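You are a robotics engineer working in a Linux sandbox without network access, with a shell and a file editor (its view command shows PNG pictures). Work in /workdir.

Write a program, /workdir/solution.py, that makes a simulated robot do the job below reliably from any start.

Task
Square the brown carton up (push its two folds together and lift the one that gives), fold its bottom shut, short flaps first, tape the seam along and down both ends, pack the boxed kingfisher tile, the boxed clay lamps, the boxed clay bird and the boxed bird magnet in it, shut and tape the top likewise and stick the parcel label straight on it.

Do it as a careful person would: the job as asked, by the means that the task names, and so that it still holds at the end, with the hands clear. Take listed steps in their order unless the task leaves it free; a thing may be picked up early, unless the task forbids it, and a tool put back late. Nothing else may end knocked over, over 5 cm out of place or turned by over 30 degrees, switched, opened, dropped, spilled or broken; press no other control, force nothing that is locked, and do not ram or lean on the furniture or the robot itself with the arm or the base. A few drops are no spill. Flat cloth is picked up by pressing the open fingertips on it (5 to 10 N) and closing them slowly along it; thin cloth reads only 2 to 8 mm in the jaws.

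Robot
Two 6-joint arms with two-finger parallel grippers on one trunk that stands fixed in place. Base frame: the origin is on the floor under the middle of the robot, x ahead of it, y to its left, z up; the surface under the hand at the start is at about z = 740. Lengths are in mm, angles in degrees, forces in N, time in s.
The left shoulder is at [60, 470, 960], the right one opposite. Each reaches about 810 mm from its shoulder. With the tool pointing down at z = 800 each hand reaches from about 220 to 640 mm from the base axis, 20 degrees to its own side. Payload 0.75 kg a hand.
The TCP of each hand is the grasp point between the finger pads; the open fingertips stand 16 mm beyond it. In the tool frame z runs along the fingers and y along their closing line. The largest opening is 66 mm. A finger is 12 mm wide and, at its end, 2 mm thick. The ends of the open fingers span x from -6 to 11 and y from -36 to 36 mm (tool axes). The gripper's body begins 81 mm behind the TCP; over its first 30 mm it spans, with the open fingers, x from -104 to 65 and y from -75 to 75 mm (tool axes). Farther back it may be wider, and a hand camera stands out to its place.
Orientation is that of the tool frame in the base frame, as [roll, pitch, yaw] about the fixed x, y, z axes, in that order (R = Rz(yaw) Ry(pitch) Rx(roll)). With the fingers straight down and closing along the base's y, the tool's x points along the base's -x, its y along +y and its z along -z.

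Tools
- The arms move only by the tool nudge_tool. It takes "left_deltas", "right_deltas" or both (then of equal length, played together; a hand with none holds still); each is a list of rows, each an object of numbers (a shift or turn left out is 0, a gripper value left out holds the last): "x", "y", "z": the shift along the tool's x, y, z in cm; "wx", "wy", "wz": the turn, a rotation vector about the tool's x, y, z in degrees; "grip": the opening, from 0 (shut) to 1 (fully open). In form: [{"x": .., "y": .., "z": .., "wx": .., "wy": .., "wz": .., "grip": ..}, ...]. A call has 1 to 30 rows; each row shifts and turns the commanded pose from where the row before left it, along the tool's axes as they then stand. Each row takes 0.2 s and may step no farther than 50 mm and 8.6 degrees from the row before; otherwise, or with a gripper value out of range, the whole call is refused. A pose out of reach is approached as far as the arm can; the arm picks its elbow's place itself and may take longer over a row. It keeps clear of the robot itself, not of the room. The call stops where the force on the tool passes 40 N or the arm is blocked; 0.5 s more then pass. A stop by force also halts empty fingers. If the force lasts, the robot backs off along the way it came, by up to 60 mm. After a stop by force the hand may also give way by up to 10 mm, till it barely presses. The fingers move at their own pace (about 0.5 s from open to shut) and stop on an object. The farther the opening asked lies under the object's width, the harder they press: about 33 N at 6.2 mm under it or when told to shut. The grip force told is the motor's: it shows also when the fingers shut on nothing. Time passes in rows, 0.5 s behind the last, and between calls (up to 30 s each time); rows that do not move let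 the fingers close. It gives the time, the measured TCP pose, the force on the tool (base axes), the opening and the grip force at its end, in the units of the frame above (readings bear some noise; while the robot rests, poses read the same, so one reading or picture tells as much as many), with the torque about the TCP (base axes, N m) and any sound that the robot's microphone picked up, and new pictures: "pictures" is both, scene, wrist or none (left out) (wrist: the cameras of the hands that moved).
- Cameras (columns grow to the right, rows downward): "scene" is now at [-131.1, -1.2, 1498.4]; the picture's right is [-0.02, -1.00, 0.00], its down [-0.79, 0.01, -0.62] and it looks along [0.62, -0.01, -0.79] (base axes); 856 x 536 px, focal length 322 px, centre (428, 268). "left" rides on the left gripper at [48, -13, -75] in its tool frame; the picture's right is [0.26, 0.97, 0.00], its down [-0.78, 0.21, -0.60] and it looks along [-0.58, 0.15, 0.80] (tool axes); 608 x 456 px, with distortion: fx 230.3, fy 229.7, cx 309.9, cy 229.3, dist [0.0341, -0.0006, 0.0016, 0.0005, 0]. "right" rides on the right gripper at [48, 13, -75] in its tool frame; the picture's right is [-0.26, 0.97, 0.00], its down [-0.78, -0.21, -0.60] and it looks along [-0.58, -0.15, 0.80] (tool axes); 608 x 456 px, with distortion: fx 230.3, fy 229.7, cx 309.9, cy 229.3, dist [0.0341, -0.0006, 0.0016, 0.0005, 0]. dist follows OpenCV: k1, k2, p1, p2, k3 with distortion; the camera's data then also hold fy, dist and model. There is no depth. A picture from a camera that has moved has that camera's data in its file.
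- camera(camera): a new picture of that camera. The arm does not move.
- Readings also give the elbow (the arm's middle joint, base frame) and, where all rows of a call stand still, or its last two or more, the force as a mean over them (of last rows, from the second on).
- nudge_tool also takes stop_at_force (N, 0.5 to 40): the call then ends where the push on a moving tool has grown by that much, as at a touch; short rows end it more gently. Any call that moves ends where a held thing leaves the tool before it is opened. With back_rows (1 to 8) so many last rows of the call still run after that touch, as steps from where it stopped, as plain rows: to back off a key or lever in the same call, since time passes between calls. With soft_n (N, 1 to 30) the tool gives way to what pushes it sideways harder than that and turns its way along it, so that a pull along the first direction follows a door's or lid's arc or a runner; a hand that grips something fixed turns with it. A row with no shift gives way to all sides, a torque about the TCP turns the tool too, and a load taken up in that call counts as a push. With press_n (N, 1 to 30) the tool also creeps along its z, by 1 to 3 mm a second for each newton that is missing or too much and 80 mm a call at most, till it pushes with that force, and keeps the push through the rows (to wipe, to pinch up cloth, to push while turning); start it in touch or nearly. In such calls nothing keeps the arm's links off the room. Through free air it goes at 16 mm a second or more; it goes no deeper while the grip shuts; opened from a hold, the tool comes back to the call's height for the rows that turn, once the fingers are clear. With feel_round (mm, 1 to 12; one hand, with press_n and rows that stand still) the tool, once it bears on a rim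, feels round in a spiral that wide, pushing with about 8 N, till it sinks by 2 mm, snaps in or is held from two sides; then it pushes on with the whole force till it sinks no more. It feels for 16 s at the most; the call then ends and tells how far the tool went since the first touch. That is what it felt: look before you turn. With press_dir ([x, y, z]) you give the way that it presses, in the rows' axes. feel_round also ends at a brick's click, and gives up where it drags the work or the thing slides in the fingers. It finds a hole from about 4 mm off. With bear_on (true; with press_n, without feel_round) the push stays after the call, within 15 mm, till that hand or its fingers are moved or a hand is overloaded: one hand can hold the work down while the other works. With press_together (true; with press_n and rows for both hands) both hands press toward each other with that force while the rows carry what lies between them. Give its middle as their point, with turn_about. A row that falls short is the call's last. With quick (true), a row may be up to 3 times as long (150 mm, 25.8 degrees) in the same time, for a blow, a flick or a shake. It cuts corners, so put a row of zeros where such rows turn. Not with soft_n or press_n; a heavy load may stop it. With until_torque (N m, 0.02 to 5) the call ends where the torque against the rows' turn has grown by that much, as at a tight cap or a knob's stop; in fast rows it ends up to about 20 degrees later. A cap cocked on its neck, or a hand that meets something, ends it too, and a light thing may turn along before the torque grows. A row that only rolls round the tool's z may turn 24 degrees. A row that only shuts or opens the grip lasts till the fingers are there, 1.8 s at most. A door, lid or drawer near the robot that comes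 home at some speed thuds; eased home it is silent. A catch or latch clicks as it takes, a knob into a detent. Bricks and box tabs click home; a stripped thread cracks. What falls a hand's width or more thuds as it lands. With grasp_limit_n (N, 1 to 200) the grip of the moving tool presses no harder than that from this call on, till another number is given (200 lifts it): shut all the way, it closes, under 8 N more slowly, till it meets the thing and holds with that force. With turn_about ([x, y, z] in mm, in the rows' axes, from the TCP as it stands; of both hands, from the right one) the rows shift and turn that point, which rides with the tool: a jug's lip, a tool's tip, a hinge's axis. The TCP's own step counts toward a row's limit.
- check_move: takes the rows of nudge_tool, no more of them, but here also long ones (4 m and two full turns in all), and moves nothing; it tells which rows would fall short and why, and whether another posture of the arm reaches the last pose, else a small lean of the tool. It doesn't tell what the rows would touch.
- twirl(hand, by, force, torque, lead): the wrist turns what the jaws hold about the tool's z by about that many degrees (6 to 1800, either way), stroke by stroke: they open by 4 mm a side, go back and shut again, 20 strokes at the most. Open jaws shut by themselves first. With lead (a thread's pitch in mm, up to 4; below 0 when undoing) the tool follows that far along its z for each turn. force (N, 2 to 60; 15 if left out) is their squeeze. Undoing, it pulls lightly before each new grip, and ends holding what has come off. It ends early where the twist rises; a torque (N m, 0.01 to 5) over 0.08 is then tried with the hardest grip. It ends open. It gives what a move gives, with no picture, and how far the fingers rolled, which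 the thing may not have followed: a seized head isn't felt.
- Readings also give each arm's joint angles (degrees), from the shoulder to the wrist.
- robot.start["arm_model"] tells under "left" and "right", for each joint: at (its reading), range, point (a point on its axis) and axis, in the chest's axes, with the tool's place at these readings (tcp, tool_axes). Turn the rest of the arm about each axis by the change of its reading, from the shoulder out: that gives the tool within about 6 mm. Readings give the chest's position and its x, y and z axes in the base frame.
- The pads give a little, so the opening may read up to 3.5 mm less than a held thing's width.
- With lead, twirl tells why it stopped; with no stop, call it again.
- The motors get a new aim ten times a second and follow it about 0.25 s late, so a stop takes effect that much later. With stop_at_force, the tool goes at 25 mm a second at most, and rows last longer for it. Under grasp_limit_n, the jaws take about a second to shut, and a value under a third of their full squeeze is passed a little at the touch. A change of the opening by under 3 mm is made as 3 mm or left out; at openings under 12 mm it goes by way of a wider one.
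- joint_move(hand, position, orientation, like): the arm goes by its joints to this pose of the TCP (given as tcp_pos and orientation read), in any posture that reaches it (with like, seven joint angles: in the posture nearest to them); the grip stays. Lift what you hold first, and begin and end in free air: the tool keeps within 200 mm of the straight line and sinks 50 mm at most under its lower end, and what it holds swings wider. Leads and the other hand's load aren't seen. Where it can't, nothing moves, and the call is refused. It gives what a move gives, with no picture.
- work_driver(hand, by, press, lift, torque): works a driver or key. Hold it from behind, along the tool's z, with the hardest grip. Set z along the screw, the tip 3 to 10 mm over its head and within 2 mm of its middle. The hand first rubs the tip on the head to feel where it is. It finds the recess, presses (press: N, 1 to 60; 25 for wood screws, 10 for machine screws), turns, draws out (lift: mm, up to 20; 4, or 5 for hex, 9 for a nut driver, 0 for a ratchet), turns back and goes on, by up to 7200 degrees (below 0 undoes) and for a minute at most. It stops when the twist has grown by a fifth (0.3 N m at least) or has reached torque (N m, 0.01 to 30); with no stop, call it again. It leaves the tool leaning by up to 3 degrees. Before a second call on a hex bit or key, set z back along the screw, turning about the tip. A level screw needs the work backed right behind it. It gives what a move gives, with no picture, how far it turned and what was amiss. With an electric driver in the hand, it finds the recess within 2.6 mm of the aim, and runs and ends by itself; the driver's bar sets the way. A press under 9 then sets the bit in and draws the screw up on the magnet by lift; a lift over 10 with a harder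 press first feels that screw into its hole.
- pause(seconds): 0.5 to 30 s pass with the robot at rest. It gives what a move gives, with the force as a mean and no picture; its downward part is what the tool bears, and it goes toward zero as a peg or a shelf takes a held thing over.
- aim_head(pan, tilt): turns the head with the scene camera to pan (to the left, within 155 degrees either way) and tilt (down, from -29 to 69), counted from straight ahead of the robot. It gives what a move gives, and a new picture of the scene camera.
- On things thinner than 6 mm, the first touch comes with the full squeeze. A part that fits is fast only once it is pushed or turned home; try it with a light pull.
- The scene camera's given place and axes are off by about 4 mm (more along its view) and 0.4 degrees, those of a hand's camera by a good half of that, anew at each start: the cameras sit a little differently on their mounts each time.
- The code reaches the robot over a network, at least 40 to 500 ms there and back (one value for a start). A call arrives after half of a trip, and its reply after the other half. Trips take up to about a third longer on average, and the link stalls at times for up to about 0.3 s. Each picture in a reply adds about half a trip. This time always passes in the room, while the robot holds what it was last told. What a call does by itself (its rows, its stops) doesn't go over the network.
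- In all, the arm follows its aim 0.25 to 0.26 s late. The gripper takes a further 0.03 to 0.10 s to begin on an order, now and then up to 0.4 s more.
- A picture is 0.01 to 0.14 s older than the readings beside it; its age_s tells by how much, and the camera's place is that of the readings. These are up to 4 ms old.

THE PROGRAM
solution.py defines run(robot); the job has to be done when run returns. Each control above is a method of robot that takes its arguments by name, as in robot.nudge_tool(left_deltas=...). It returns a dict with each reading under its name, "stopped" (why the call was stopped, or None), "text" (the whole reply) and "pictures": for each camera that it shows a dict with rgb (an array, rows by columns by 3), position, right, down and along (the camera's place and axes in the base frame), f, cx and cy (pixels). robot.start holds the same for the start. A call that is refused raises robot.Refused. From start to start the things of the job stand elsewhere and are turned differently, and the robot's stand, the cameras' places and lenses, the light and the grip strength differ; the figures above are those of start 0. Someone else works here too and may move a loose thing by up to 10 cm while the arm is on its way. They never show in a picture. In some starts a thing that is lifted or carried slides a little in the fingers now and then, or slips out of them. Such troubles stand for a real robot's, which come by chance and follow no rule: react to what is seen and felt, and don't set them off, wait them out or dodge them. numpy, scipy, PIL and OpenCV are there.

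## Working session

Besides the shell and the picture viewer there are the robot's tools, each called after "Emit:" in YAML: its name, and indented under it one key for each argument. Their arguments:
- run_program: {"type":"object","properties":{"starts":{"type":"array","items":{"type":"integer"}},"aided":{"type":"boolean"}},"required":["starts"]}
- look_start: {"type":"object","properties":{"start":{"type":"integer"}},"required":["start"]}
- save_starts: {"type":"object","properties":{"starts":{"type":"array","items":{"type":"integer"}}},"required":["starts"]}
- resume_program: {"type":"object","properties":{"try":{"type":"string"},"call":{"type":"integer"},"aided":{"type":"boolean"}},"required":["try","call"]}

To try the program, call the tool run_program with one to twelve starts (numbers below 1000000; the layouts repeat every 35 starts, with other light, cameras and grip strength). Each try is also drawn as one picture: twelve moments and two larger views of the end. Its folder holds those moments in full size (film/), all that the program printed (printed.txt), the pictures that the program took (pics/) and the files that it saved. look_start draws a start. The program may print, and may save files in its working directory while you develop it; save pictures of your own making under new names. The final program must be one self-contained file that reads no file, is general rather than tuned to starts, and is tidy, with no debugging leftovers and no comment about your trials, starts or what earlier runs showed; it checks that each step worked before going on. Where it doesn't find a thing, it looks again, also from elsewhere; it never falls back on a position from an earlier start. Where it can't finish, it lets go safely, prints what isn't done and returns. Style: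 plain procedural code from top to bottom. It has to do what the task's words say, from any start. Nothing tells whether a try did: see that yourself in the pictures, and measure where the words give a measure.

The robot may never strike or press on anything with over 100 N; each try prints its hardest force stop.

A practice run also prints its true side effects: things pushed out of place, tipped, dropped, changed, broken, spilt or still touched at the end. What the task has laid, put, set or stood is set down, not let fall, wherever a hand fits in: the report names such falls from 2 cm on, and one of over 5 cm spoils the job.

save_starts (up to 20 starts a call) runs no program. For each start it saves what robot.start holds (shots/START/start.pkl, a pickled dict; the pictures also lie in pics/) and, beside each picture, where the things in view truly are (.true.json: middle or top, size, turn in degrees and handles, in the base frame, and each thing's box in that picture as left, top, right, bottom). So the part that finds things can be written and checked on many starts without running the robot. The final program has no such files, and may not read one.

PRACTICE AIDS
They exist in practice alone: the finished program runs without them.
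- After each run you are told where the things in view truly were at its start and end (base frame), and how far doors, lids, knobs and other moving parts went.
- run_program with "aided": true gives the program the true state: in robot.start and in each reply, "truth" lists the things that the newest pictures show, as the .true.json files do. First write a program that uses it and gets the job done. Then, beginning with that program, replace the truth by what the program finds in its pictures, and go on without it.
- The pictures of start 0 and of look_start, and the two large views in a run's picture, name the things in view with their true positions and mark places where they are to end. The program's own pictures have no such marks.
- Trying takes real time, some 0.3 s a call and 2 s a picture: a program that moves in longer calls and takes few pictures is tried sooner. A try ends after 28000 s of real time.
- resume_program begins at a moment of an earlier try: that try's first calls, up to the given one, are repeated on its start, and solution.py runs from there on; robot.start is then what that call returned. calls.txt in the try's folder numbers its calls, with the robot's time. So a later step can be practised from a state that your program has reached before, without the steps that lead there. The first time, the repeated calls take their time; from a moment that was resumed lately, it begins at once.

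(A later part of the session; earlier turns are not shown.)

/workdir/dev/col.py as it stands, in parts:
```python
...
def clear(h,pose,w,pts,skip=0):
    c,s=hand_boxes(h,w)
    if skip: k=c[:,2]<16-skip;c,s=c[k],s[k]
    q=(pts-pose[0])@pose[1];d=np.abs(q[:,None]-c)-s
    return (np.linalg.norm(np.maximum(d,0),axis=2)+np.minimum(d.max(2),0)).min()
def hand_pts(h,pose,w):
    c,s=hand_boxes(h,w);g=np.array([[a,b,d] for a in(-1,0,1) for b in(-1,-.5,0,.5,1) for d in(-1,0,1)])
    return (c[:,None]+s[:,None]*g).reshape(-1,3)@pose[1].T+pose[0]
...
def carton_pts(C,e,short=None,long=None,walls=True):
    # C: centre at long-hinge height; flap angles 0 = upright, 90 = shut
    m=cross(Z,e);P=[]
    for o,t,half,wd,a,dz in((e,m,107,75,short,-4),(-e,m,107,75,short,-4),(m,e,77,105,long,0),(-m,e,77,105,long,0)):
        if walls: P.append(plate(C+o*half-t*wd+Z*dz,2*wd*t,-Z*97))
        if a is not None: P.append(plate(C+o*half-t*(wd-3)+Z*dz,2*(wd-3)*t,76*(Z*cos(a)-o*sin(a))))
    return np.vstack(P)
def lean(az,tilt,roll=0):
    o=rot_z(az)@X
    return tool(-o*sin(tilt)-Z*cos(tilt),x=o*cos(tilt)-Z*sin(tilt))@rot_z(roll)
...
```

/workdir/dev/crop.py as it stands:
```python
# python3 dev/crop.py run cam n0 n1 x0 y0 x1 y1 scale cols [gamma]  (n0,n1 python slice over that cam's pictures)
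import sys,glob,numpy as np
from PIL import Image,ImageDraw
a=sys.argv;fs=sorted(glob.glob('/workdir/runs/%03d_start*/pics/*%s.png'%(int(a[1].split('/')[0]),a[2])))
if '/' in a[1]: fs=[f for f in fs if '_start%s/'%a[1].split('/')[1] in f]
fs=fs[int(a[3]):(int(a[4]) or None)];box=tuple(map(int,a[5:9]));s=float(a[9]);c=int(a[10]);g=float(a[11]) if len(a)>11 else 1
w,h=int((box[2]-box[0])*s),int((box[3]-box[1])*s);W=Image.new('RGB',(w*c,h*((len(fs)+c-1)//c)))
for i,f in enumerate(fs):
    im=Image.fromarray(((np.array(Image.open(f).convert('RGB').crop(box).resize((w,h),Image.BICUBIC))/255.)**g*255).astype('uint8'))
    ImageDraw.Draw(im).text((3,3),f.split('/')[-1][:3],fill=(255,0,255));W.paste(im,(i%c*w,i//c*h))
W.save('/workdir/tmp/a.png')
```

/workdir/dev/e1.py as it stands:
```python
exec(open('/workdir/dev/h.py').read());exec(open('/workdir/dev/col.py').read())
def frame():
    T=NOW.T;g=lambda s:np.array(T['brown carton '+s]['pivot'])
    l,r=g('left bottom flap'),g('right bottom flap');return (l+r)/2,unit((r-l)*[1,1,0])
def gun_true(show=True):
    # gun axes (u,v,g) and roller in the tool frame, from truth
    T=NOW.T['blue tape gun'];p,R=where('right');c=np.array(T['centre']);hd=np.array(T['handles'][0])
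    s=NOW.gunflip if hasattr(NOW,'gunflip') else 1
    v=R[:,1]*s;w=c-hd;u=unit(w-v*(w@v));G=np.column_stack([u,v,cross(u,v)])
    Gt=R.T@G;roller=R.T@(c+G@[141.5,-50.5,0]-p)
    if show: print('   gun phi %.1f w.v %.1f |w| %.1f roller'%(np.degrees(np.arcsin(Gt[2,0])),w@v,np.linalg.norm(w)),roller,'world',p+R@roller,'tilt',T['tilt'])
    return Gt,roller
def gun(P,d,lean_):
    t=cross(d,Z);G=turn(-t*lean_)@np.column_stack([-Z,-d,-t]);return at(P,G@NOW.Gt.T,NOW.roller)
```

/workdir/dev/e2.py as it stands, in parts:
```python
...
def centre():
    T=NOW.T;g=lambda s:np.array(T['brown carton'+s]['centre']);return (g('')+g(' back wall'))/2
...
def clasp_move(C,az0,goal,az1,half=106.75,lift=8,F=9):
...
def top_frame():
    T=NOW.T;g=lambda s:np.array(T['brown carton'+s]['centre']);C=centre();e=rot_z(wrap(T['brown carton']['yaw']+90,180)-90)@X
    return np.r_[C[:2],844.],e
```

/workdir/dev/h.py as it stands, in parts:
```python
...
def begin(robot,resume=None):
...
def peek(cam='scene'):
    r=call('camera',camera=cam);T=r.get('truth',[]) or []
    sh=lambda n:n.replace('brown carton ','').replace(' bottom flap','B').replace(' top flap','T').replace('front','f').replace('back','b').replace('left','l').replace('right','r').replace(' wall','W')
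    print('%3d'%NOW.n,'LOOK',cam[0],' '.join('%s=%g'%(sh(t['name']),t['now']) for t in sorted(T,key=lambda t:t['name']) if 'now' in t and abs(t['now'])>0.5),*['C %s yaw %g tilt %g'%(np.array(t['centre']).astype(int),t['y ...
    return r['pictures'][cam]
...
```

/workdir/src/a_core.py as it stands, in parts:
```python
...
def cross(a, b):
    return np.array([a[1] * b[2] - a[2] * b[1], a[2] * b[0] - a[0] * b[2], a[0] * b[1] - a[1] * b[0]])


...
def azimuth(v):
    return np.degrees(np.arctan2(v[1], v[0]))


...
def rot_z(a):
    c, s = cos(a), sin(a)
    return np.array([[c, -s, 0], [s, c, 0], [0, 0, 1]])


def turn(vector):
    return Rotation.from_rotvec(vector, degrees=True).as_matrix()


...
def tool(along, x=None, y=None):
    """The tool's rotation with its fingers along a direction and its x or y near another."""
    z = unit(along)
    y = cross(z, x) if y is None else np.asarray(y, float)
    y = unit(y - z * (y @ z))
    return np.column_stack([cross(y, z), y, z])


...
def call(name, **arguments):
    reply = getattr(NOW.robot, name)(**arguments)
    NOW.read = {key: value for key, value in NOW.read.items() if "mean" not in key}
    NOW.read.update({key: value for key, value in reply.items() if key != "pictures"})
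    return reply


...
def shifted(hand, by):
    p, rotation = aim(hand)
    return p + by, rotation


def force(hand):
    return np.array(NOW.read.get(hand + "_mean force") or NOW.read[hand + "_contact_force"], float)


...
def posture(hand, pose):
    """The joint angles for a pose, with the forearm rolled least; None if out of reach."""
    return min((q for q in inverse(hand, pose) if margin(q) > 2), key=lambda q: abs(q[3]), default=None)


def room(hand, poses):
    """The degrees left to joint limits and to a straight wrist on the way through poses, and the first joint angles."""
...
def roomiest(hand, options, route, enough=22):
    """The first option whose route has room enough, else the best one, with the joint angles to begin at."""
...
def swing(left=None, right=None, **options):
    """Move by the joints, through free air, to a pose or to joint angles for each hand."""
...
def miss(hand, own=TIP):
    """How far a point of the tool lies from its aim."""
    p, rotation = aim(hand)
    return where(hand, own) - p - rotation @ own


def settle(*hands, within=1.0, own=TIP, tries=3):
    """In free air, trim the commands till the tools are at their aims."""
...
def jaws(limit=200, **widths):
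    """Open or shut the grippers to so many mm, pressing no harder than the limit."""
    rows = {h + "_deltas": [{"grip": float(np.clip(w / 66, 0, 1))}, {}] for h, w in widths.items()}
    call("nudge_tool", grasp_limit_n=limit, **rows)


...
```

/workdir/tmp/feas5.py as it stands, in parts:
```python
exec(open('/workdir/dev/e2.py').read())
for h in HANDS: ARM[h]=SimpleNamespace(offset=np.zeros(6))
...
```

Emit:
resume_program:
  try: "runs/060_start1"
  call: 258
  aided: true

```text
start 1: the program crashed; ended at 501 s after 35 calls; force stops 0; side effects: sh carton back top is still touched; sh carton front top is still touched; picture: runs/061_start1/film.png
truly, at the start (base frame, mm): brown carton middle [426.0, 110.0, 742.0], turned -88.0 degrees; boxed kingfisher tile middle [507.0, 516.0, 765.0], turned 157.0 degrees; brown carton inside top [382.0, 109.0, 818.0], turned -88.0 degrees; boxed clay lamps middle [310.0, 370.0, 767.0], turned 96.0 degrees; boxed clay bird middle [347.0, 485.0, 770.0], turned -3.0 degrees; boxed bird magnet middle [396.0, 339.0, 763.0], turned 55.0 degrees; parcel label middle [429.0, -378.0, 827.0], turned -92.0 degrees; brown carton back bottom flap middle [343.0, -43.0, 751.0], turned to 0.0 degrees (shut 90.0, open 0.0); brown carton back wall middle [432.0, -40.0, 751.0], turned to 178.0 degrees (shut 90.0, open 0.0); brown carton front bottom flap middle [338.0, 107.0, 742.0], turned to 0.0 degrees (shut 90.0, open 0.0); brown carton left bottom flap middle [340.0, 137.0, 748.0], turned to 0.0 degrees (shut 90.0, open 0.0); brown carton left wall middle [425.0, 140.0, 748.0], turned to 2.0 degrees (shut 90.0, open 0.0); brown carton back top flap middle [521.0, -36.0, 751.0], turned to 0.0 degrees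 (shut 90.0, open 0.0); brown carton front top flap middle [515.0, 114.0, 742.0], turned to 0.0 degrees (shut 90.0, open 0.0); brown carton left top flap middle [510.0, 144.0, 748.0], turned to 0.0 degrees (shut 90.0, open 0.0); order ware board middle [430.0, 384.0, 746.0], turned -88.0 degrees
truly, at the end (base frame, mm): brown carton middle [402.0, -3.0, 792.0], turned -109.0 degrees; brown carton inside top [329.0, 21.0, 748.0], turned -109.0 degrees; boxed clay lamps middle [310.0, 370.0, 767.0], turned 96.0 degrees; boxed clay bird middle [347.0, 486.0, 770.0], turned -3.0 degrees; boxed bird magnet middle [396.0, 339.0, 763.0], turned 55.0 degrees; parcel label middle [429.0, -378.0, 827.0], turned -92.0 degrees; brown carton front top flap middle [438.0, -15.0, 840.0], turned to -94.9 degrees (shut 90.0, open 0.0); brown carton back top flap middle [220.0, 56.0, 839.0], turned to -96.3 degrees (shut 90.0, open 0.0); brown carton back wall middle [256.0, 44.0, 792.0], turned to 90.8 degrees (shut 90.0, open 0.0); brown carton back bottom flap middle [292.0, 32.0, 742.0], turned to 90.2 degrees (shut 90.0, open 0.0); brown carton front bottom flap middle [366.0, 9.0, 742.0], turned to 90.2 degrees (shut 90.0, open 0.0); brown carton right wall middle [295.0, -81.0, 792.0], turned to 89.2 degrees (shut 90.0, open 0.0); brown carton right top flap middle [288.0, -103.0, 869.0], turned to -37.4 degrees (shut 90.0, open 0.0); brown carton left wall middle [363.0, 122.0, 792.0], turned to 89.2 degrees (shut 90.0, open 0.0); brown carton left top flap middle [370.0, 145.0, 869.0], turned to -39.2 degrees (shut 90.0, open 0.0); brown carton right bottom flap middle [307.0, -44.0, 746.0], turned to 89.9 degrees (shut 90.0, open 0.0)
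truly, parts that move: brown carton back bottom flap turns from 90 (shut) to 0 (open) degrees: 0 at the start, 0 to 90.3 on the way, 90.2 at the end; brown carton back wall turns from 90 (shut) to 0 (open) degrees: 178 at the start, 90.8 to 178 on the way, 90.8 at the end; brown carton front bottom flap turns from 90 (shut) to 0 (open) degrees: 0 at the start, 0 to 90.2 on the way, 90.2 at the end; brown carton left bottom flap turns from 90 (shut) to 0 (open) degrees: 0 at the start, 0 to 90 on the way, 89.9 at the end; brown carton left wall turns from 90 (shut) to 0 (open) degrees: 2 at the start, 2 to 89.3 on the way, 89.2 at the end; brown carton back top flap turns from 90 (shut) to 0 (open) degrees: 0 at the start, -96.3 to 2.7 on the way, -96.3 at the end; brown carton front top flap turns from 90 (shut) to 0 (open) degrees: 0 at the start, -94.9 to 11.4 on the way, -94.9 at the end; brown carton left top flap turns from 90 (shut) to 0 (open) degrees: 0 at the start, -74 to 0 on the way, -39.2 at the end
rned t 456.4
left (-15, 22) (np.float64(12.633593442872781), array([ 43.3,   7.8, 122.3,   9.2,  20.9,  31.3]))
right (8, 22) (np.float64(14.819935086307996), array([ 57.5,  11.8, 127.5, -99.1,  19.8, 140.6]))
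True
274 LOOK s bB=90.3 bW=90.8 fB=90.2 lB=90 lW=89.2 rB=90 rT=1.3 rW=89.2 C [433  17 875] yaw -93 tilt 115
276 LOOK s bB=90.3 bW=90.8 fB=90.2 lB=89.9 lW=89.2 rB=89.9 rT=1.3 rW=89.2 C [435  17 844] yaw -93 tilt 111
279 LOOK s bT=1.3 bW=90.8 fT=1.4 lB=89.9 lW=89.2 rB=89.9 rT=1.3 rW=89.2 C [407   8 792] yaw -103 tilt 90
[332.  24. 792.]
== CK 279 turned t 474.7
281 LOOK s bT=1.3 bW=90.8 fT=1.4 lB=89.9 lW=89.2 rB=89.9 rT=1.3 rW=89.2 C [407   8 792] yaw -103 tilt 90
brown carton inside None [379.0, 20.0, 774.0]
brown carton back top flap [257.0, 40.0, 843.0] None
brown carton front top flap [407.0, 8.0, 843.0] None
brown carton left top flap [355.0, 128.0, 839.0] None
brown carton right top flap [309.0, -80.0, 839.0] None
{'left': (np.float64(46.52153064611472), array([49.6, 20.5, 80.8,  4.1, 75.7, 35.7])), 'right': (np.float64(40.03068334945966), array([57.7, 22.8, 77.2,  1.7, 75.3, 70.4]))}
286 LOOK s bB=90.2 bT=1.3 bW=90.8 fT=1.4 lB=89.9 lT=-74 lW=89.2 rB=89.9 rT=-70.8 rW=89.2 C [405   6 792] yaw -103 tilt 90
288 LOOK s bT=1.3 bW=90.8 fT=1.4 lB=89.9 lT=-39.3 lW=89.2 rB=89.9 rT=-37.4 rW=89.2 C [405   5 792] yaw -103 tilt 90
== CK 288 short t 488.5
{'left': (np.float64(10.173298307766737), array([ 46.4,  30.6,  68.5,  25.2,  66.8, -63.7])), 'right': (np.float64(36.25110982088192), array([ 64.2,  20.3,  85.2,   8.1,  47.4, -16.8]))}
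293 LOOK s bB=90.2 bT=-96.3 bW=90.8 fB=90.2 fT=-94.9 lB=89.9 lT=-39.2 lW=89.2 rB=89.9 rT=-37.4 rW=89.2 C [402  -3 792] yaw -109 tilt 90
Traceback (most recent call last):
  File "solution.py", line 22, in run
    splay(C,{'left':m,'right':-m},75,lambda h,a:lean(azimuth(e*MIRROR[h]),np.interp(a,[0,100],[28,15]),0),105,2)
    ~~~~~^^^^^^^^^^^^^^^^^^^^^^^^^^^^^^^^^^^^^^^^^^^^^^^^^^^^^^^^^^^^^^^^^^^^^^^^^^^^^^^^^^^^^^^^^^^^^^^^^^^^^^^
  File "solution.py", line 10, in splay
    go(*[up(A(h,amax),110) for h in HANDS],speed=90);peek()
    ~~^^^^^^^^^^^^^^^^^^^^^^^^^^^^^^^^^^^^^^^^^^^^^^
  File "/workdir/src/a_core.py", line 269, in go
    raise Failed("a pose is out of reach")
<run_path>.Failed: a pose is out of reach
```

```bash
cd /workdir && cut -c1-220 runs/061_start1/printed.txt | head -24; python3 dev/crop.py 61 scene 0 0 250 120 570 380 .95 4
```

```text
259 LOOK s bB=90.3 fB=90.2 lB=90 lW=89.2 rB=90 rW=89.2 C [290  20 866] yaw -90 tilt 90
left (-15, 22) (np.float64(18.544538483676536), array([ 43.3,   3.1, 119.3,   6.9,  28.6,  33.9]))
right (15, 22) (np.float64(19.149656572982455), array([ 60.1,   7.1, 128.4, -98.4,  25.9, 137.7]))
True
264 LOOK s bB=90.3 bT=1.4 bW=90.8 fB=90.2 fT=-1.4 lW=89.2 rW=89.2 C [347  21 930] yaw -90 tilt 160
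266 LOOK s bB=90.3 bT=2.6 bW=90.8 fB=90.2 fT=-1.3 lW=89.2 rW=89.2 C [356  21 898] yaw -91 tilt 177
269 LOOK s bB=90.3 bT=1.3 bW=90.8 fB=90.2 fT=-1.3 lW=89.2 rW=89.2 C [357  20 895] yaw -91 tilt 180
[357.   19.5 818.5]
== CK 269 turned t 456.4
left (-15, 22) (np.float64(12.633593442872781), array([ 43.3,   7.8, 122.3,   9.2,  20.9,  31.3]))
right (8, 22) (np.float64(14.819935086307996), array([ 57.5,  11.8, 127.5, -99.1,  19.8, 140.6]))
True
274 LOOK s bB=90.3 bW=90.8 fB=90.2 lB=90 lW=89.2 rB=90 rT=1.3 rW=89.2 C [433  17 875] yaw -93 tilt 115
276 LOOK s bB=90.3 bW=90.8 fB=90.2 lB=89.9 lW=89.2 rB=89.9 rT=1.3 rW=89.2 C [435  17 844] yaw -93 tilt 111
279 LOOK s bT=1.3 bW=90.8 fT=1.4 lB=89.9 lW=89.2 rB=89.9 rT=1.3 rW=89.2 C [407   8 792] yaw -103 tilt 90
[332.  24. 792.]
== CK 279 turned t 474.7
281 LOOK s bT=1.3 bW=90.8 fT=1.4 lB=89.9 lW=89.2 rB=89.9 rT=1.3 rW=89.2 C [407   8 792] yaw -103 tilt 90
brown carton inside None [379.0, 20.0, 774.0]
brown carton back top flap [257.0, 40.0, 843.0] None
brown carton front top flap [407.0, 8.0, 843.0] None
brown carton left top flap [355.0, 128.0, 839.0] None
brown carton right top flap [309.0, -80.0, 839.0] None
{'left': (np.float64(46.52153064611472), array([49.6, 20.5, 80.8,  4.1, 75.7, 35.7])), 'right': (np.float64(40.03068334945966), array([57.7, 22.8, 77.2,  1.7, 75.3, 70.4]))}
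```

View /workdir/tmp/a.png

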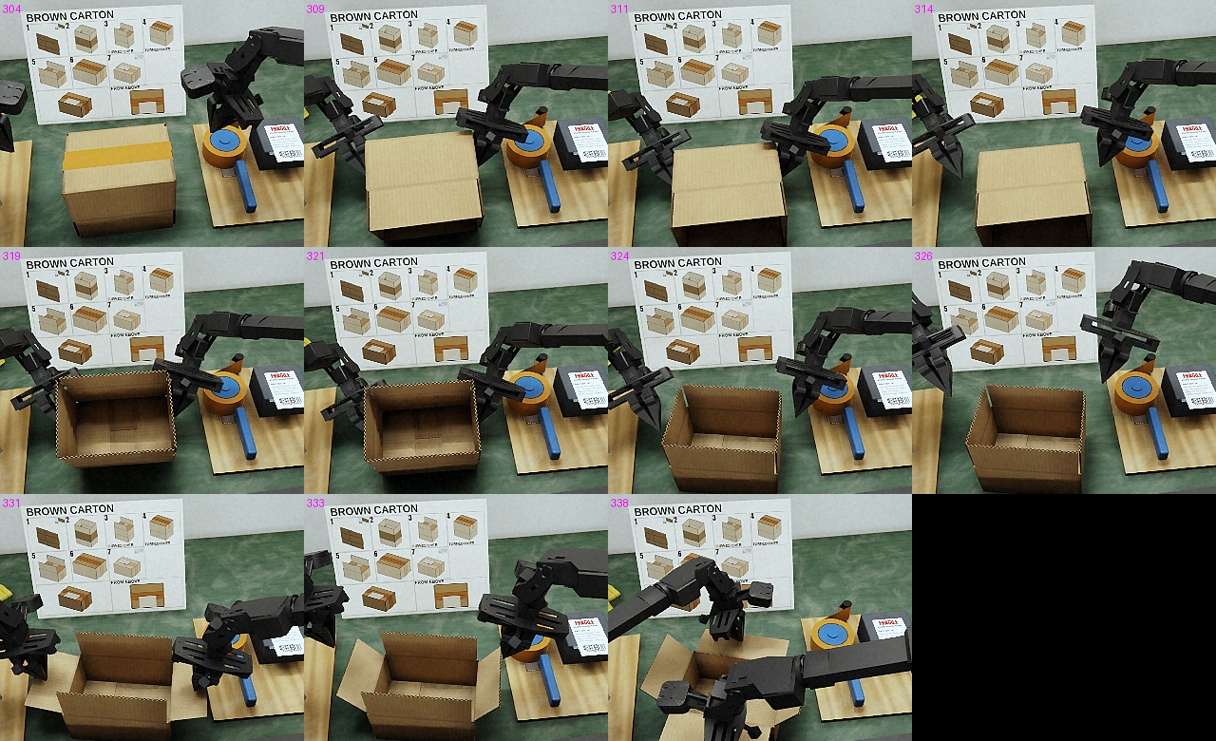

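```bash
cd /workdir
cat > solution.py <<'E'
exec(open('/workdir/dev/e2.py').read())
def run(robot):
    begin(robot,('061_start1',293));VERB[0]=False
    go(shifted('left',Z*70+Y*10-X*25),shifted('right',Z*70+X*25),speed=80)
    go(shifted('left',Z*50+Y*150-X*50),shifted('right',Z*50-Y*200));peek()
    C,e=top_frame();m=cross(Z,e);ck('free')
    ARM['left'].push_at=np.zeros(3)
    for name,a,b,tilt in(('clay lamps',62,0,13),('kingfisher tile',-60,0,-13),('clay bird',0,-36,0),('bird magnet',0,36,0)):
        peek();t=NOW.T['boxed '+name];c=np.array(t['centre']);L,W,H=t['size'];C,e=top_frame();m=cross(Z,e)
        depth=min(H-9,20);tip=c+Z*(H/2-depth);own=np.array([0,0,16+H-depth])
        pick=lambda s:[at(tip+Z*z,tool(-Z,x=s*rot_z(t['yaw'])@X),TIP) for z in(150,50,0)]
        s,q=roomiest('left',(1,-1),pick,60);P=pick(s)
        swing(left=q,grip={'left':min(66,W+20)});go(left=P[1]);settle('left');go(left=P[2],speed=60);settle('left');jaws(left=0,limit=12)
        go(left=P[0]);peek('left')
        floor=747 if a else 743.5
        p=np.r_[C[:2],floor+2+W/2*sin(abs(tilt))]+e*a+m*b;ax=-Z*cos(tilt)+e*sin(tilt)
        put=lambda s:[at(p-ax*z,tool(ax,x=s*m),own) for z in(175,60,0)]
        s,q=roomiest('left',(-np.sign(b),) if b else (-1,1),put);P=put(s);print(name,s,q)
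        swing(left=q);go(left=P[1],speed=100);settle('left');go(left=P[2],speed=40);print(force('left'),miss('left'));peek()
        jaws(left=W+7);go(left=[P[1],P[0]],speed=100);peek();t=NOW.T['boxed '+name];r=np.array(t['centre'])-C;print(name,r@e,r@m,t['centre'][2],t['yaw'],t['tilt'])
        ck(name)
    go(left=shifted('left',Y*150));peek()
E
```

```text
(no output)
```

Emit:
resume_program:
  try: "runs/061_start1"
  call: 293
  aided: true

```text
start 1: the program ran to its end; ended at 637 s after 85 calls; force stops 0; side effects: none; picture: runs/062_start1/film.png
truly, at the start (base frame, mm): brown carton middle [426.0, 110.0, 742.0], turned -88.0 degrees; boxed kingfisher tile middle [507.0, 516.0, 765.0], turned 157.0 degrees; brown carton inside top [382.0, 109.0, 818.0], turned -88.0 degrees; boxed clay lamps middle [310.0, 370.0, 767.0], turned 96.0 degrees; boxed clay bird middle [347.0, 485.0, 770.0], turned -3.0 degrees; boxed bird magnet middle [396.0, 339.0, 763.0], turned 55.0 degrees; parcel label middle [429.0, -378.0, 827.0], turned -92.0 degrees; brown carton back bottom flap middle [343.0, -43.0, 751.0], turned to 0.0 degrees (shut 90.0, open 0.0); brown carton back wall middle [432.0, -40.0, 751.0], turned to 178.0 degrees (shut 90.0, open 0.0); brown carton front bottom flap middle [338.0, 107.0, 742.0], turned to 0.0 degrees (shut 90.0, open 0.0); brown carton left bottom flap middle [340.0, 137.0, 748.0], turned to 0.0 degrees (shut 90.0, open 0.0); brown carton left wall middle [425.0, 140.0, 748.0], turned to 2.0 degrees (shut 90.0, open 0.0); brown carton back top flap middle [521.0, -36.0, 751.0], turned to 0.0 degrees (shut 90.0, open 0.0); brown carton front top flap middle [515.0, 114.0, 742.0], turned to 0.0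 degrees (shut 90.0, open 0.0); brown carton left top flap middle [510.0, 144.0, 748.0], turned to 0.0 degrees (shut 90.0, open 0.0); order ware board middle [430.0, 384.0, 746.0], turned -88.0 degrees
truly, at the end (base frame, mm): brown carton middle [396.0, 3.0, 792.0], turned -107.0 degrees; boxed kingfisher tile middle [339.0, 82.0, 760.0], turned 164.0 degrees; brown carton inside top [322.0, 25.0, 748.0], turned -107.0 degrees; boxed clay lamps middle [301.0, -36.0, 762.0], turned 161.0 degrees; boxed clay bird middle [280.0, 37.0, 762.0], turned 163.0 degrees; boxed bird magnet middle [365.0, 10.0, 755.0], turned 163.0 degrees; parcel label middle [429.0, -378.0, 827.0], turned -92.0 degrees; brown carton left top flap middle [359.0, 150.0, 869.0], turned to -39.2 degrees (shut 90.0, open 0.0); brown carton right top flap middle [285.0, -100.0, 870.0], turned to -37.3 degrees (shut 90.0, open 0.0); brown carton left wall middle [353.0, 127.0, 792.0], turned to 89.2 degrees (shut 90.0, open 0.0); brown carton front top flap middle [425.0, -6.0, 866.0], turned to -53.1 degrees (shut 90.0, open 0.0); brown carton back top flap middle [218.0, 55.0, 866.0], turned to -53.9 degrees (shut 90.0, open 0.0); brown carton right wall middle [291.0, -78.0, 792.0], turned to 89.2 degrees (shut 90.0, open 0.0); brown carton left bottom flap middle [342.0, 90.0, 746.0], turned to 89.9 degrees (shut 90.0, open 0.0); brown carton back wall middle [248.0, 46.0, 792.0], turned to 90.8 degrees (shut 90.0, open 0.0); brown carton front bottom flap middle [359.0, 14.0, 742.0], turned to 90.1 degrees (shut 90.0, open 0.0)
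truly, parts that move: brown carton back bottom flap turns from 90 (shut) to 0 (open) degrees: 0 at the start, 0 to 90.3 on the way, 90.2 at the end; brown carton back wall turns from 90 (shut) to 0 (open) degrees: 178 at the start, 90.8 to 178 on the way, 90.8 at the end; brown carton front bottom flap turns from 90 (shut) to 0 (open) degrees: 0 at the start, 0 to 90.2 on the way, 90.1 at the end; brown carton left bottom flap turns from 90 (shut) to 0 (open) degrees: 0 at the start, 0 to 90 on the way, 89.9 at the end; brown carton left wall turns from 90 (shut) to 0 (open) degrees: 2 at the start, 2 to 89.3 on the way, 89.2 at the end; brown carton back top flap turns from 90 (shut) to 0 (open) degrees: 0 at the start, -96.3 to 1.3 on the way, -53.9 at the end; brown carton front top flap turns from 90 (shut) to 0 (open) degrees: 0 at the start, -94.9 to 11.4 on the way, -53.1 at the end; brown carton left top flap turns from 90 (shut) to 0 (open) degrees: 0 at the start, -74 to 0 on the way, -39.2 at the end
1   1 792] yaw -107 tilt 90
316 jaws {'left': (57.2, 0.0)}
318 LOOK s bB=90.2 bT=-54 bW=90.8 fT=-53.1 lT=-39.2 lW=89.2 rB=89.9 rT=-37.3 rW=89.2 C [401   1 792] yaw -107 tilt 90
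clay lamps 58.77616219804184 -2.4213131291673102 762.0 163.0 0
== CK 318 clay lamps t 538.0
319 LOOK s bB=90.2 bT=-54 bW=90.8 fT=-53.1 lT=-39.2 lW=89.2 rB=89.9 rT=-37.3 rW=89.2 C [401   1 792] yaw -107 tilt 90
326 jaws {'left': (53.7, 9.8)}
328 LOOK l bB=90.2 bT=-54 bW=90.8 fT=-53.1 rB=89.9 rT=-37.3 rW=89.2 C [401   1 792] yaw -107 tilt 90
kingfisher tile -1 [61.5 41.  49.5 -9.3 98.6 43.8]
[ 1.  -1.6  0.1] [ 0.7 -0.9  1.1]
333 LOOK s bB=90.2 bT=-54 bW=90.8 fB=90.2 lB=89.9 lT=-39.2 lW=89.2 rB=89.9 rT=-37.3 C [401   1 792] yaw -107 tilt 90
334 jaws {'left': (60.7, 0.1)}
336 LOOK s bB=90.2 bT=-54 bW=90.8 fT=-53.1 lB=89.9 lT=-39.2 lW=89.2 rT=-37.3 rW=89.2 C [401   1 792] yaw -107 tilt 90
kingfisher tile -58.191418788596366 0.5087036172412394 760.0 164.0 0
== CK 336 kingfisher tile t 567.6
337 LOOK s bB=90.2 bT=-54 bW=90.8 fT=-53.1 lB=89.9 lT=-39.2 lW=89.2 rT=-37.3 rW=89.2 C [401   1 792] yaw -107 tilt 90
345 jaws {'left': (40.9, 9.4)}
347 LOOK l bB=90.2 bT=-54 bW=90.8 fB=90.2 fT=-53.1 rB=89.9 rT=-37.3 rW=89.2 C [401   1 792] yaw -107 tilt 90
clay bird 1 [  61.9   29.1   68.7   -0.    82.2 -135.1]
[ 0.6 -2.2  2.8] [0.3 0.2 2.1]
352 LOOK s bB=90.2 bT=-65.7 bW=90.8 fB=90.2 lB=89.9 lT=-39.2 lW=89.2 rB=89.9 rT=-37.3 rW=89.2 C [404   0 792] yaw -107 tilt 90
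353 jaws {'left': (49.1, 0.1)}
355 LOOK s bB=90.2 bT=-54 bW=90.8 fT=-53 lB=89.9 lT=-39.2 lW=89.2 rT=-37.3 rW=89.2 C [404   0 792] yaw -107 tilt 90
clay bird 0.25880593825045217 -40.18000770888834 762.0 163.0 0
== CK 355 clay bird t 601.9
356 LOOK s bB=90.2 bT=-54 bW=90.8 fT=-53 lB=89.9 lT=-39.2 lW=89.2 rT=-37.3 rW=89.2 C [404   0 792] yaw -107 tilt 90
365 jaws {'left': (44.9, 9.8)}
367 LOOK l bT=-54 bW=90.8 fT=-53 lT=-39.2 lW=89.2 rB=89.9 rT=-37.3 rW=89.2 C [404   0 792] yaw -107 tilt 90
bird magnet -1 [56.4 44.  43.9 -0.  92.1 39.4]
[ 2.5 -1.9  3.9] [ 2.4 -1.5  4.5]
373 LOOK s bB=90.2 bW=90.8 fB=90.1 fT=-68.6 lB=89.9 lW=89.2 rB=89.9 rT=-37.3 rW=89.2 C [396   3 792] yaw -107 tilt 90
374 jaws {'left': (52.8, 0.1)}
376 LOOK s bT=-53.9 bW=90.8 fB=90.1 fT=-53.1 lB=89.9 lT=-39.2 lW=89.2 rT=-37.3 rW=89.2 C [396   3 792] yaw -107 tilt 90
bird magnet 0.9106808806404949 36.3547886850362 755.0 163.0 0
== CK 376 bird magnet t 634.7
378 LOOK s bT=-53.9 bW=90.8 fB=90.1 fT=-53.1 lB=89.9 lT=-39.2 lW=89.2 rT=-37.3 rW=89.2 C [396   3 792] yaw -107 tilt 90
```

```bash
cd /workdir && grep -v LOOK runs/062_start1/printed.txt | cut -c1-220 | head -34; python3 dev/crop.py 62 scene 0 0 200 130 520 370 .95 4
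```

```text
== CK 296 free t 505.3
306 jaws {'left': (49.1, 9.3)}
clay lamps -1 [56.8 31.  66.9 10.4 74.  37.6]
[-3.5  6.4  0.4] [-0.6  1.2 -0.7]
316 jaws {'left': (57.2, 0.0)}
clay lamps 58.77616219804184 -2.4213131291673102 762.0 163.0 0
== CK 318 clay lamps t 538.0
326 jaws {'left': (53.7, 9.8)}
kingfisher tile -1 [61.5 41.  49.5 -9.3 98.6 43.8]
[ 1.  -1.6  0.1] [ 0.7 -0.9  1.1]
334 jaws {'left': (60.7, 0.1)}
kingfisher tile -58.191418788596366 0.5087036172412394 760.0 164.0 0
== CK 336 kingfisher tile t 567.6
345 jaws {'left': (40.9, 9.4)}
clay bird 1 [  61.9   29.1   68.7   -0.    82.2 -135.1]
[ 0.6 -2.2  2.8] [0.3 0.2 2.1]
353 jaws {'left': (49.1, 0.1)}
clay bird 0.25880593825045217 -40.18000770888834 762.0 163.0 0
== CK 355 clay bird t 601.9
365 jaws {'left': (44.9, 9.8)}
bird magnet -1 [56.4 44.  43.9 -0.  92.1 39.4]
[ 2.5 -1.9  3.9] [ 2.4 -1.5  4.5]
374 jaws {'left': (52.8, 0.1)}
bird magnet 0.9106808806404949 36.3547886850362 755.0 163.0 0
== CK 376 bird magnet t 634.7
```

View /workdir/tmp/a.png

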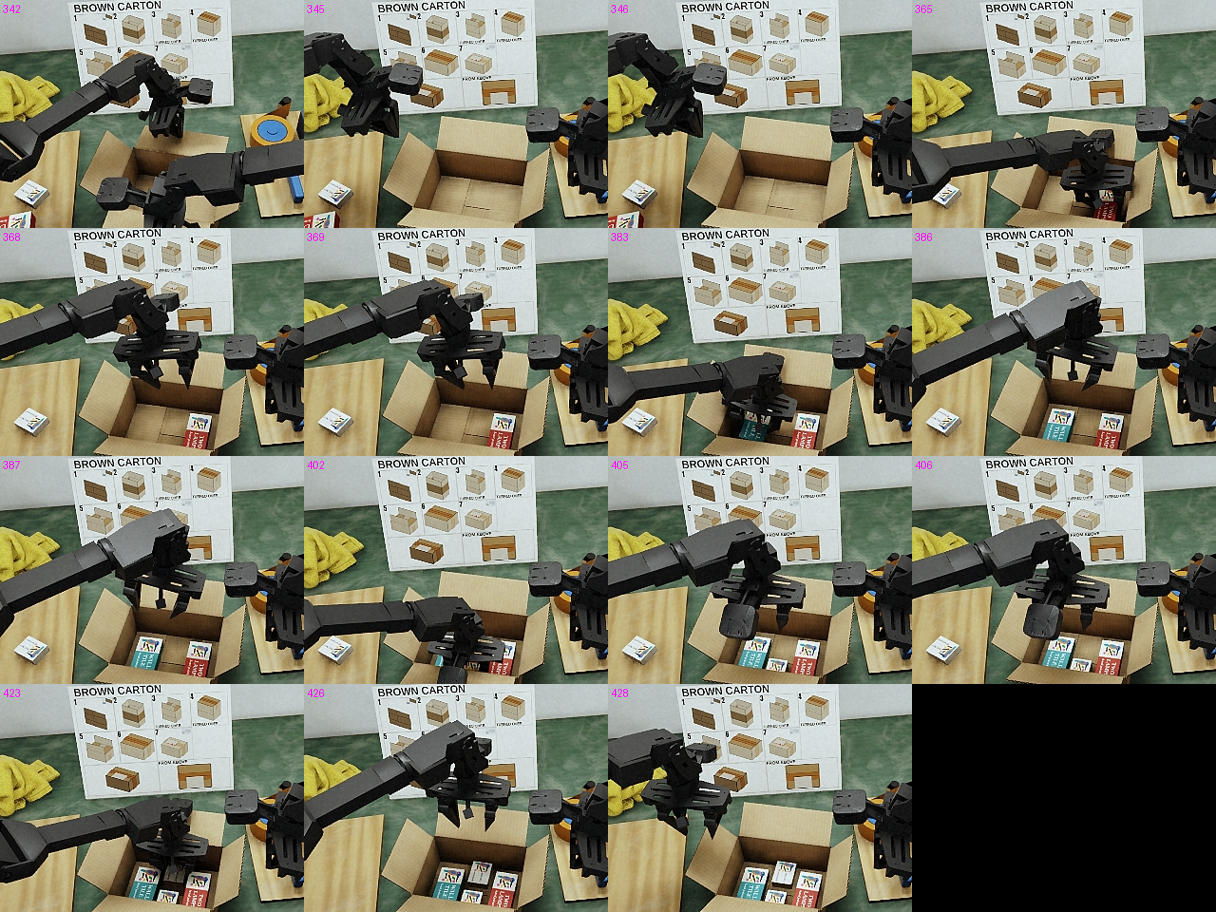

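```bash
cd /workdir
cut -c1-150 runs/035_start1/printed.txt | tail -16; cut -c1-150 runs/036_start1/printed.txt | grep LOOK; cat > tmp/c1.py <<'E'
exec(open('/workdir/dev/e2.py').read())
for h in HANDS: ARM[h]=SimpleNamespace(offset=np.zeros(6))
e=-Y;C=np.array([360,23,913.])
for r in(48,58):
  for roll in(90,120,150,180):
    row=[]
    for a,tilt in((90,20),(120,12),(150,3),(150,0)):
        P={h:at(C+e*MIRROR[h]*(105-r*sin(a)+5*cos(a))+Z*(r*cos(a)+2*sin(a)),lean(azimuth(e*MIRROR[h]),tilt,roll*MIRROR[h]),TIP) for h in HANDS}
        P2={h:at(C+e*MIRROR[h]*(105-r*sin(a)+5*cos(a))+Z*(r*cos(a)+2*sin(a)),lean(azimuth(e*MIRROR[h]),tilt,roll),TIP) for h in HANDS}
        cp=carton_pts(C+4*Z,e,None,0)
        row.append('%d/%d: hh %3.0f %3.0f wall %3.0f'%(a,tilt,clear('left',P['left'],0,hand_pts('right',P['right'],0)),clear('left',P2['left'],0,hand_pts('right',P2['right'],0)),clear('left',P['left'],0,cp)))
    print(r,roll,' | '.join(row),[posture(h,P[h])[5].round() for h in HANDS])
E
python3 tmp/c1.py
```

```text
 85 LOOK s bB=-1.5 bW=92.6 fB=-1.5 lB=114.6 lW=87.4 rB=112.1 rW=87.4 C [310   0 866] yaw -88 tilt 90
 87 LOOK s bB=-1.5 bW=92.6 fB=-1.5 lB=62.8 lW=87.4 rB=62.1 rW=87.4 C [311   0 866] yaw -88 tilt 90
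 89 LOOK s bB=-1.5 bW=92.6 fB=-1.5 lB=114.5 lW=87.4 rB=128.3 rW=87.4 C [312   1 866] yaw -88 tilt 90
 91 LOOK s bB=-1.5 bW=92.7 fB=-1.5 lB=64.9 lW=87.3 rB=69.4 rW=87.3 C [312   1 866] yaw -87 tilt 90
 94 LOOK s bB=-1.5 bW=92.6 fB=-1.5 lB=113.5 lW=87.4 rB=127.4 rW=87.4 C [312   1 866] yaw -87 tilt 90
 96 LOOK s bB=-1.4 bW=92.6 fB=-1.5 lB=67.1 lW=87.4 rB=76.1 rW=87.4 C [312   1 866] yaw -87 tilt 90
 98 LOOK s bB=-1.4 bW=92.8 fB=-1.5 lB=114.5 lW=87.2 rB=141.1 rW=87.2 C [311   1 866] yaw -87 tilt 90
100 LOOK s bB=-1.4 bW=92.6 fB=-1.5 lB=67.4 lW=87.4 rB=93.8 rW=87.4 C [312   0 866] yaw -87 tilt 90
103 LOOK s bB=-1.3 bW=92.7 fB=-1.4 lB=115 lW=87.3 rB=141 rW=87.3 C [312  -1 866] yaw -88 tilt 90
105 LOOK s bB=-1.4 bW=92.6 fB=-1.4 lB=68.6 lW=87.4 rB=96.9 rW=87.4 C [312  -1 866] yaw -88 tilt 90
107 LOOK s bB=-0.8 bW=92.9 fB=-1.4 lB=136.4 lW=87.1 rB=144.5 rW=87.1 C [312  -4 866] yaw -87 tilt 90
109 LOOK s bB=-0.8 bW=92.6 fB=-1.4 lB=75.4 lW=87.4 rB=93.1 rW=87.4 C [313  -4 866] yaw -87 tilt 90
111 LOOK s bB=-0.8 bW=92.6 fB=-1.4 lB=75.4 lW=87.4 rB=93.1 rW=87.4 C [313  -4 866] yaw -87 tilt 90
115 LOOK s bB=-0.8 bW=92.6 fB=-1.4 fT=1.3 lB=140.6 lW=87.4 rB=86.5 rW=87.4 C [311   8 874] yaw -88 tilt 90
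117 LOOK s bB=-0.7 bW=92.6 fB=-1.4 fT=1.3 lB=91.4 lW=87.4 rB=86.5 rW=87.4 C [312  10 866] yaw -88 tilt 90
122 LOOK s bB=20.7 bW=91.7 fB=16.6 lB=85.5 lW=88.3 rB=86.5 rW=88.3 C [310   7 866] yaw -80 tilt 90
124 LOOK s bB=33.5 bT=-0.9 bW=91 fB=49.5 fT=2.6 lB=87.7 lW=89 rB=86.5 rW=89 C [308   7 866] yaw -80 tilt 90
126 LOOK s bB=75.6 bT=-1 bW=91.1 fB=78.8 fT=2.8 lB=89.2 lW=88.9 rB=89 rW=88.9 C [307   7 866] yaw -80 tilt 90
129 LOOK s bB=46.7 bT=-0.8 bW=91.3 fB=48.1 fT=2 lB=87.9 lW=88.7 rB=87.8 rW=88.7 C [307   7 866] yaw -80 tilt 90
131 LOOK s bB=46.7 bT=-0.8 bW=91.3 fB=48.1 fT=2 lB=87.9 lW=88.7 rB=87.8 rW=88.7 C [307   7 866] yaw -80 tilt 90
48 90 90/20: hh  39  39 wall  14 | 120/12: hh  15  15 wall   6 | 150/3: hh  14  14 wall  -6 | 150/0: hh   3   3 wall  -6 [np.float64(51.0), np.float64(54.0)]
48 120 90/20: hh  35  47 wall  26 | 120/12: hh  11  33 wall   6 | 150/3: hh   9  32 wall   0 | 150/0: hh  -1  27 wall  -5 [np.float64(81.0), np.float64(84.0)]
48 150 90/20: hh  43  68 wall   8 | 120/12: hh  22  52 wall  -2 | 150/3: hh  22  49 wall  -3 | 150/0: hh  13  36 wall  -2 [np.float64(111.0), np.float64(114.0)]
48 180 90/20: hh  53  53 wall   9 | 120/12: hh  32  32 wall   2 | 150/3: hh  33  33 wall   2 | 150/0: hh  23  23 wall   2 [np.float64(141.0), np.float64(144.0)]
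58 90 90/20: hh  19  19 wall  13 | 120/12: hh  -0  -0 wall   1 | 150/3: hh   4   4 wall -14 | 150/0: hh  -7  -7 wall -14 [np.float64(51.0), np.float64(55.0)]
58 120 90/20: hh  15  35 wall  23 | 120/12: hh  -1  24 wall  -0 | 150/3: hh  -0  27 wall  -4 | 150/0: hh  -6  18 wall -10 [np.float64(81.0), np.float64(85.0)]
58 150 90/20: hh  23  53 wall   6 | 120/12: hh   4  36 wall  -3 | 150/3: hh  12  39 wall  -3 | 150/0: hh   3  27 wall  -4 [np.float64(111.0), np.float64(115.0)]
58 180 90/20: hh  33  33 wall   5 | 120/12: hh  15  15 wall   2 | 150/3: hh  23  23 wall   2 | 150/0: hh  13  13 wall   2 [np.float64(141.0), np.float64(145.0)]
```

```bash
cd /workdir && cat >> dev/e2.py <<'E'
def both(R,i,j=None,**k): return go(*[R[h][i] if j is None else R[h][i:j] for h in HANDS],**k)
def lead_in(a0):
    # (out, up) of fingertip while the flap's edge is raised from its splay
    if a0>-8: return [(25,42)]
    return [(76*sin(-a0)+22,76*cos(a0)-16)]+[(76*sin(-a)+7,76*cos(a)-16) for a in np.linspace(a0,-10,3)]
def fold_short(C,e,a0,amax,r=42,hold=12):
    R={}
    for h in HANDS:
        o=e*MIRROR[h];ARM[h].push_at=TIP
        rot=lambda a:turn(e*np.interp(a,[90,150],[0,9]))@lean(azimuth(o),np.interp(a,[95,150],[25,1]),90*MIRROR[h])
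        m=cross(Z,e);P=lambda x,z,a=0:at(C+o*(106.75+x)+Z*z+m*8,rot(a),TIP)
        A=lambda a:P(-r*sin(a)+4*cos(a),r*cos(a)+2*sin(a),a)
        L=lead_in(a0);R[h]=[P(L[0][0],130)]+[P(*p) for p in L];n=len(R[h])
        R[h]+=[A(a) for a in np.linspace(0,amax,11)]+[A(a) for a in np.linspace(amax,60,6)[1:]]+[P(-10,110)]
    Q={h:room(h,R[h]) for h in HANDS};print(Q)
    swing(Q['left'][1],Q['right'][1],grip={'left':0,'right':0});both(R,1,speed=120)
    both(R,2,n+11,speed=70);peek();print(force('left'),force('right'),miss('left'),miss('right'));call('pause',seconds=hold)
    both(R,n+11,99,speed=90);peek()
def fold_long(C,e,a0,r=48,hold=8):
    R={};m=cross(Z,e)
    for h in HANDS:
        o=-m*MIRROR[h];ARM[h].push_at=TIP
        def route(opt):
            rot=lean(azimuth(e*MIRROR[h])+opt[0],opt[1],0);P=lambda x,z:at(C+o*(76.75+x)+Z*z,rot,TIP)
            A=lambda a:P(-r*sin(a)+5*cos(a),r*cos(a)+5*sin(a));L=lead_in(a0)
            return [P(L[0][0],100)]+[P(*p) for p in L]+[A(a) for a in np.linspace(0,90,7)]+[A(a) for a in(70,50,30)]+[P(0,100)]
        opt,q=roomiest(h,[(0,43),(-10*MIRROR[h],43),(10*MIRROR[h],43),(0,50),(20,45),(-20,45)],route);R[h]=route(opt);print(h,opt,room(h,R[h]));R[h+'q']=q
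    swing(R['leftq'],R['rightq']);both(R,1,speed=120)
    n=len(R['left'])-4
    both(R,2,n-4,speed=60);peek();print(force('left'),force('right'));both(R,n-4,n,speed=60);peek();print(force('left'),force('right'));call('pause',seconds=hold)
    both(R,n,99,speed=80);peek()
E
cat > solution.py <<'E'
exec(open('/workdir/dev/e2.py').read())
def run(robot):
    begin(robot,('062_start1',378));VERB[0]=False
    C,e=top_frame();C[2]=839
    fold_short(C,e,-39,152);ck('short')
    C,e=top_frame();C[2]=843
    fold_long(C,e,-54);ck('long')
    go(*[shifted(h,Z*30+e*MIRROR[h]*90) for h in HANDS])
    C,e=top_frame();C[2]=792
    clasp_move(C,azimuth(e),np.array([385,20,792.]),-33,lift=0,F=10);peek();print(centre())
    ck('yawed')
E
```

```text
(no output)
```

Emit:
resume_program:
  try: "runs/062_start1"
  call: 378
  aided: true

```text
start 1: the program ran to its end; ended at 702 s after 24 calls; force stops 0; side effects: none; picture: runs/063_start1/film.png
truly, at the start (base frame, mm): brown carton middle [426.0, 110.0, 742.0], turned -88.0 degrees; boxed kingfisher tile middle [507.0, 516.0, 765.0], turned 157.0 degrees; brown carton inside top [382.0, 109.0, 818.0], turned -88.0 degrees; boxed clay lamps middle [310.0, 370.0, 767.0], turned 96.0 degrees; boxed clay bird middle [347.0, 485.0, 770.0], turned -3.0 degrees; boxed bird magnet middle [396.0, 339.0, 763.0], turned 55.0 degrees; parcel label middle [429.0, -378.0, 827.0], turned -92.0 degrees; brown carton back bottom flap middle [343.0, -43.0, 751.0], turned to 0.0 degrees (shut 90.0, open 0.0); brown carton back wall middle [432.0, -40.0, 751.0], turned to 178.0 degrees (shut 90.0, open 0.0); brown carton front bottom flap middle [338.0, 107.0, 742.0], turned to 0.0 degrees (shut 90.0, open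 0.0); brown carton left bottom flap middle [340.0, 137.0, 748.0], turned to 0.0 degrees (shut 90.0, open 0.0); brown carton left wall middle [425.0, 140.0, 748.0], turned to 2.0 degrees (shut 90.0, open 0.0); brown carton back top flap middle [521.0, -36.0, 751.0], turned to 0.0 degrees (shut 90.0, open 0.0); brown carton front top flap middle [515.0, 114.0, 742.0], turned to 0.0 degrees (shut 90.0, open 0.0); brown carton left top flap middle [510.0, 144.0, 748.0], turned to 0.0 degrees (shut 90.0, open 0.0); order ware board middle [430.0, 384.0, 746.0], turned -88.0 degrees
truly, at the end (base frame, mm): brown carton middle [491.0, 67.0, 792.0], turned -51.0 degrees; parcel label middle [429.0, -378.0, 827.0], turned -92.0 degrees; brown carton right top flap middle [475.0, -36.0, 841.0], turned to 87.2 degrees (shut 90.0, open 0.0); brown carton right wall middle [500.0, -66.0, 792.0], turned to 89.2 degrees (shut 90.0, open 0.0); brown carton front top flap middle [470.0, 49.0, 870.0], turned to 45.3 degrees (shut 90.0, open 0.0); brown carton back top flap middle [394.0, -15.0, 870.0], turned to 44.7 degrees (shut 90.0, open 0.0); brown carton right bottom flap middle [475.0, -36.0, 745.0], turned to 89.7 degrees (shut 90.0, open 0.0); brown carton left top flap middle [389.0, 71.0, 841.0], turned to 87.3 degrees (shut 90.0, open 0.0); brown carton left wall middle [365.0, 100.0, 792.0], turned to 89.2 degrees (shut 90.0, open 0.0); brown carton back wall middle [373.0, -32.0, 792.0], turned to 90.8 degrees (shut 90.0, open 0.0); brown carton front bottom flap middle [462.0, 42.0, 742.0], turned to 90.0 degrees (shut 90.0, open 0.0); brown carton back bottom flap middle [403.0, -8.0, 742.0], turned to 90.0 degrees (shut 90.0, open 0.0); blue tape gun middle [438.0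, -248.0, 781.0], turned -3.0 degrees; carton leaflet middle [745.0, 32.0, 873.0], turned -93.0 degrees; packing ware board middle [427.0, -312.0, 746.0], turned -92.0 degrees; label feeder middle [455.0, -379.0, 789.0], turned -92.0 degrees
truly, parts that move: brown carton back bottom flap turns from 90 (shut) to 0 (open) degrees: 0 at the start, 0 to 90.2 on the way, 90 at the end; brown carton back wall turns from 90 (shut) to 0 (open) degrees: 178 at the start, 90.8 to 178 on the way, 90.8 at the end; brown carton front bottom flap turns from 90 (shut) to 0 (open) degrees: 0 at the start, 0 to 90.2 on the way, 90 at the end; brown carton left bottom flap turns from 90 (shut) to 0 (open) degrees: 0 at the start, 0 to 89.9 on the way, 89.7 at the end; brown carton left wall turns from 90 (shut) to 0 (open) degrees: 2 at the start, 2 to 89.2 on the way, 89.2 at the end; brown carton back top flap turns from 90 (shut) to 0 (open) degrees: 0 at the start, -96.3 to 85.5 on the way, 44.7 at the end; brown carton front top flap turns from 90 (shut) to 0 (open) degrees: 0 at the start, -94.9 to 86.3 on the way, 45.3 at the end; brown carton left top flap turns from 90 (shut) to 0 (open) degrees: 0 at the start, -39.2 to 142.8 on the way, 87.3 at the end
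{'left': (np.float64(40.65935530324679), array([28.9,  9.6, 96.2, 26. , 70.8,  3.9])), 'right': (np.float64(29.78453018272977), array([ 51. ,  -7.2, 116.8,  12.4,  47.7,  61.5]))}
382 LOOK s bB=90.2 bW=90.8 fB=90.1 lB=89.9 lT=142.8 lW=89.2 rB=89.8 rT=143.4 rW=89.2 C [396   3 792] yaw -107 tilt 90
[-4.3  1.9  3.1] [-0.2 -0.9  2.4] [-2.8 -3.6  5. ] [0.8 4.4 4.6]
385 LOOK s bT=-53.9 bW=90.8 fT=-53 lB=89.8 lT=86.2 lW=89.2 rB=89.8 rT=86.9 rW=89.2 C [396   3 792] yaw -107 tilt 90
== CK 385 short t 663.8
left (20, 45) (np.float64(25.898820655159845), array([ 39.9,  39.4,  61.9,  40.8,  52.4, -65.1]))
right (20, 45) (np.float64(15.797686986716542), array([ 73.3,  15.8, 101.3,  36.2,  23.8, -48. ]))
389 LOOK s bB=90.1 bT=35.6 bW=90.8 fB=90.1 fT=36 lB=89.8 lT=86.4 lW=89.2 rB=89.8 rT=86.8 rW=89.2 C [397   5 792] yaw -106 tilt 90
[ 4.9 -4.2  0.8] [-3.4 -2.   2. ]
391 LOOK s bB=90.1 bT=82.9 bW=90.8 fB=90.1 fT=82.6 lB=89.8 lT=89.3 lW=89.2 rB=89.8 rT=89.3 rW=89.2 C [397   5 792] yaw -106 tilt 90
[ 1.8 -1.9  6.5] [-0.9  0.2  5.9]
394 LOOK s bB=90.1 bT=45.2 bW=90.8 fB=90.1 fT=45.8 lB=89.8 lT=87.3 lW=89.2 rB=89.8 rT=87.2 rW=89.2 C [397   5 792] yaw -106 tilt 90
== CK 394 long t 686.6
left -45 (np.float64(18.001122347507668), array([ 39.8,   7. , 139.8, -24.3, -18. ,  40. ]))
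right 45 (np.float64(20.732269732659628), array([ 78.1,  12.1, 131.3,  96.8, -42.4, -27.4]))
397 SHORT ["right hand out of reach, approached as far as the arm can: row 3 (row 3: the arm would meet the robot's body; short by 26.0 mm and 0.0 degrees)"]
398 SHORT ["right hand out of reach, approached as far as the arm can: row 1 (row 1: the arm would meet the robot's body; short by 7.0 mm and 1.0 degrees)"]
399 SHORT ["right hand out of reach, approached as far as the arm can: row 1 (row 1: the arm would meet the robot's body; short by 13.0 mm and 1.0 degrees)"]
400 SHORT ["left hand out of reach, approached as far as the arm can: row 16 (row 16: the arm would meet the robot's body; short by 5.0 mm and 4.0 degrees)"]
402 LOOK s bB=90 bT=44.7 bW=90.8 fB=90 fT=45.3 lB=89.7 lT=87.3 lW=89.2 rB=89.7 rT=87.2 rW=89.2 C [491  67 792] yaw -51 tilt 90
[432.   17.5 792. ]
== CK 402 yawed t 701.9
```

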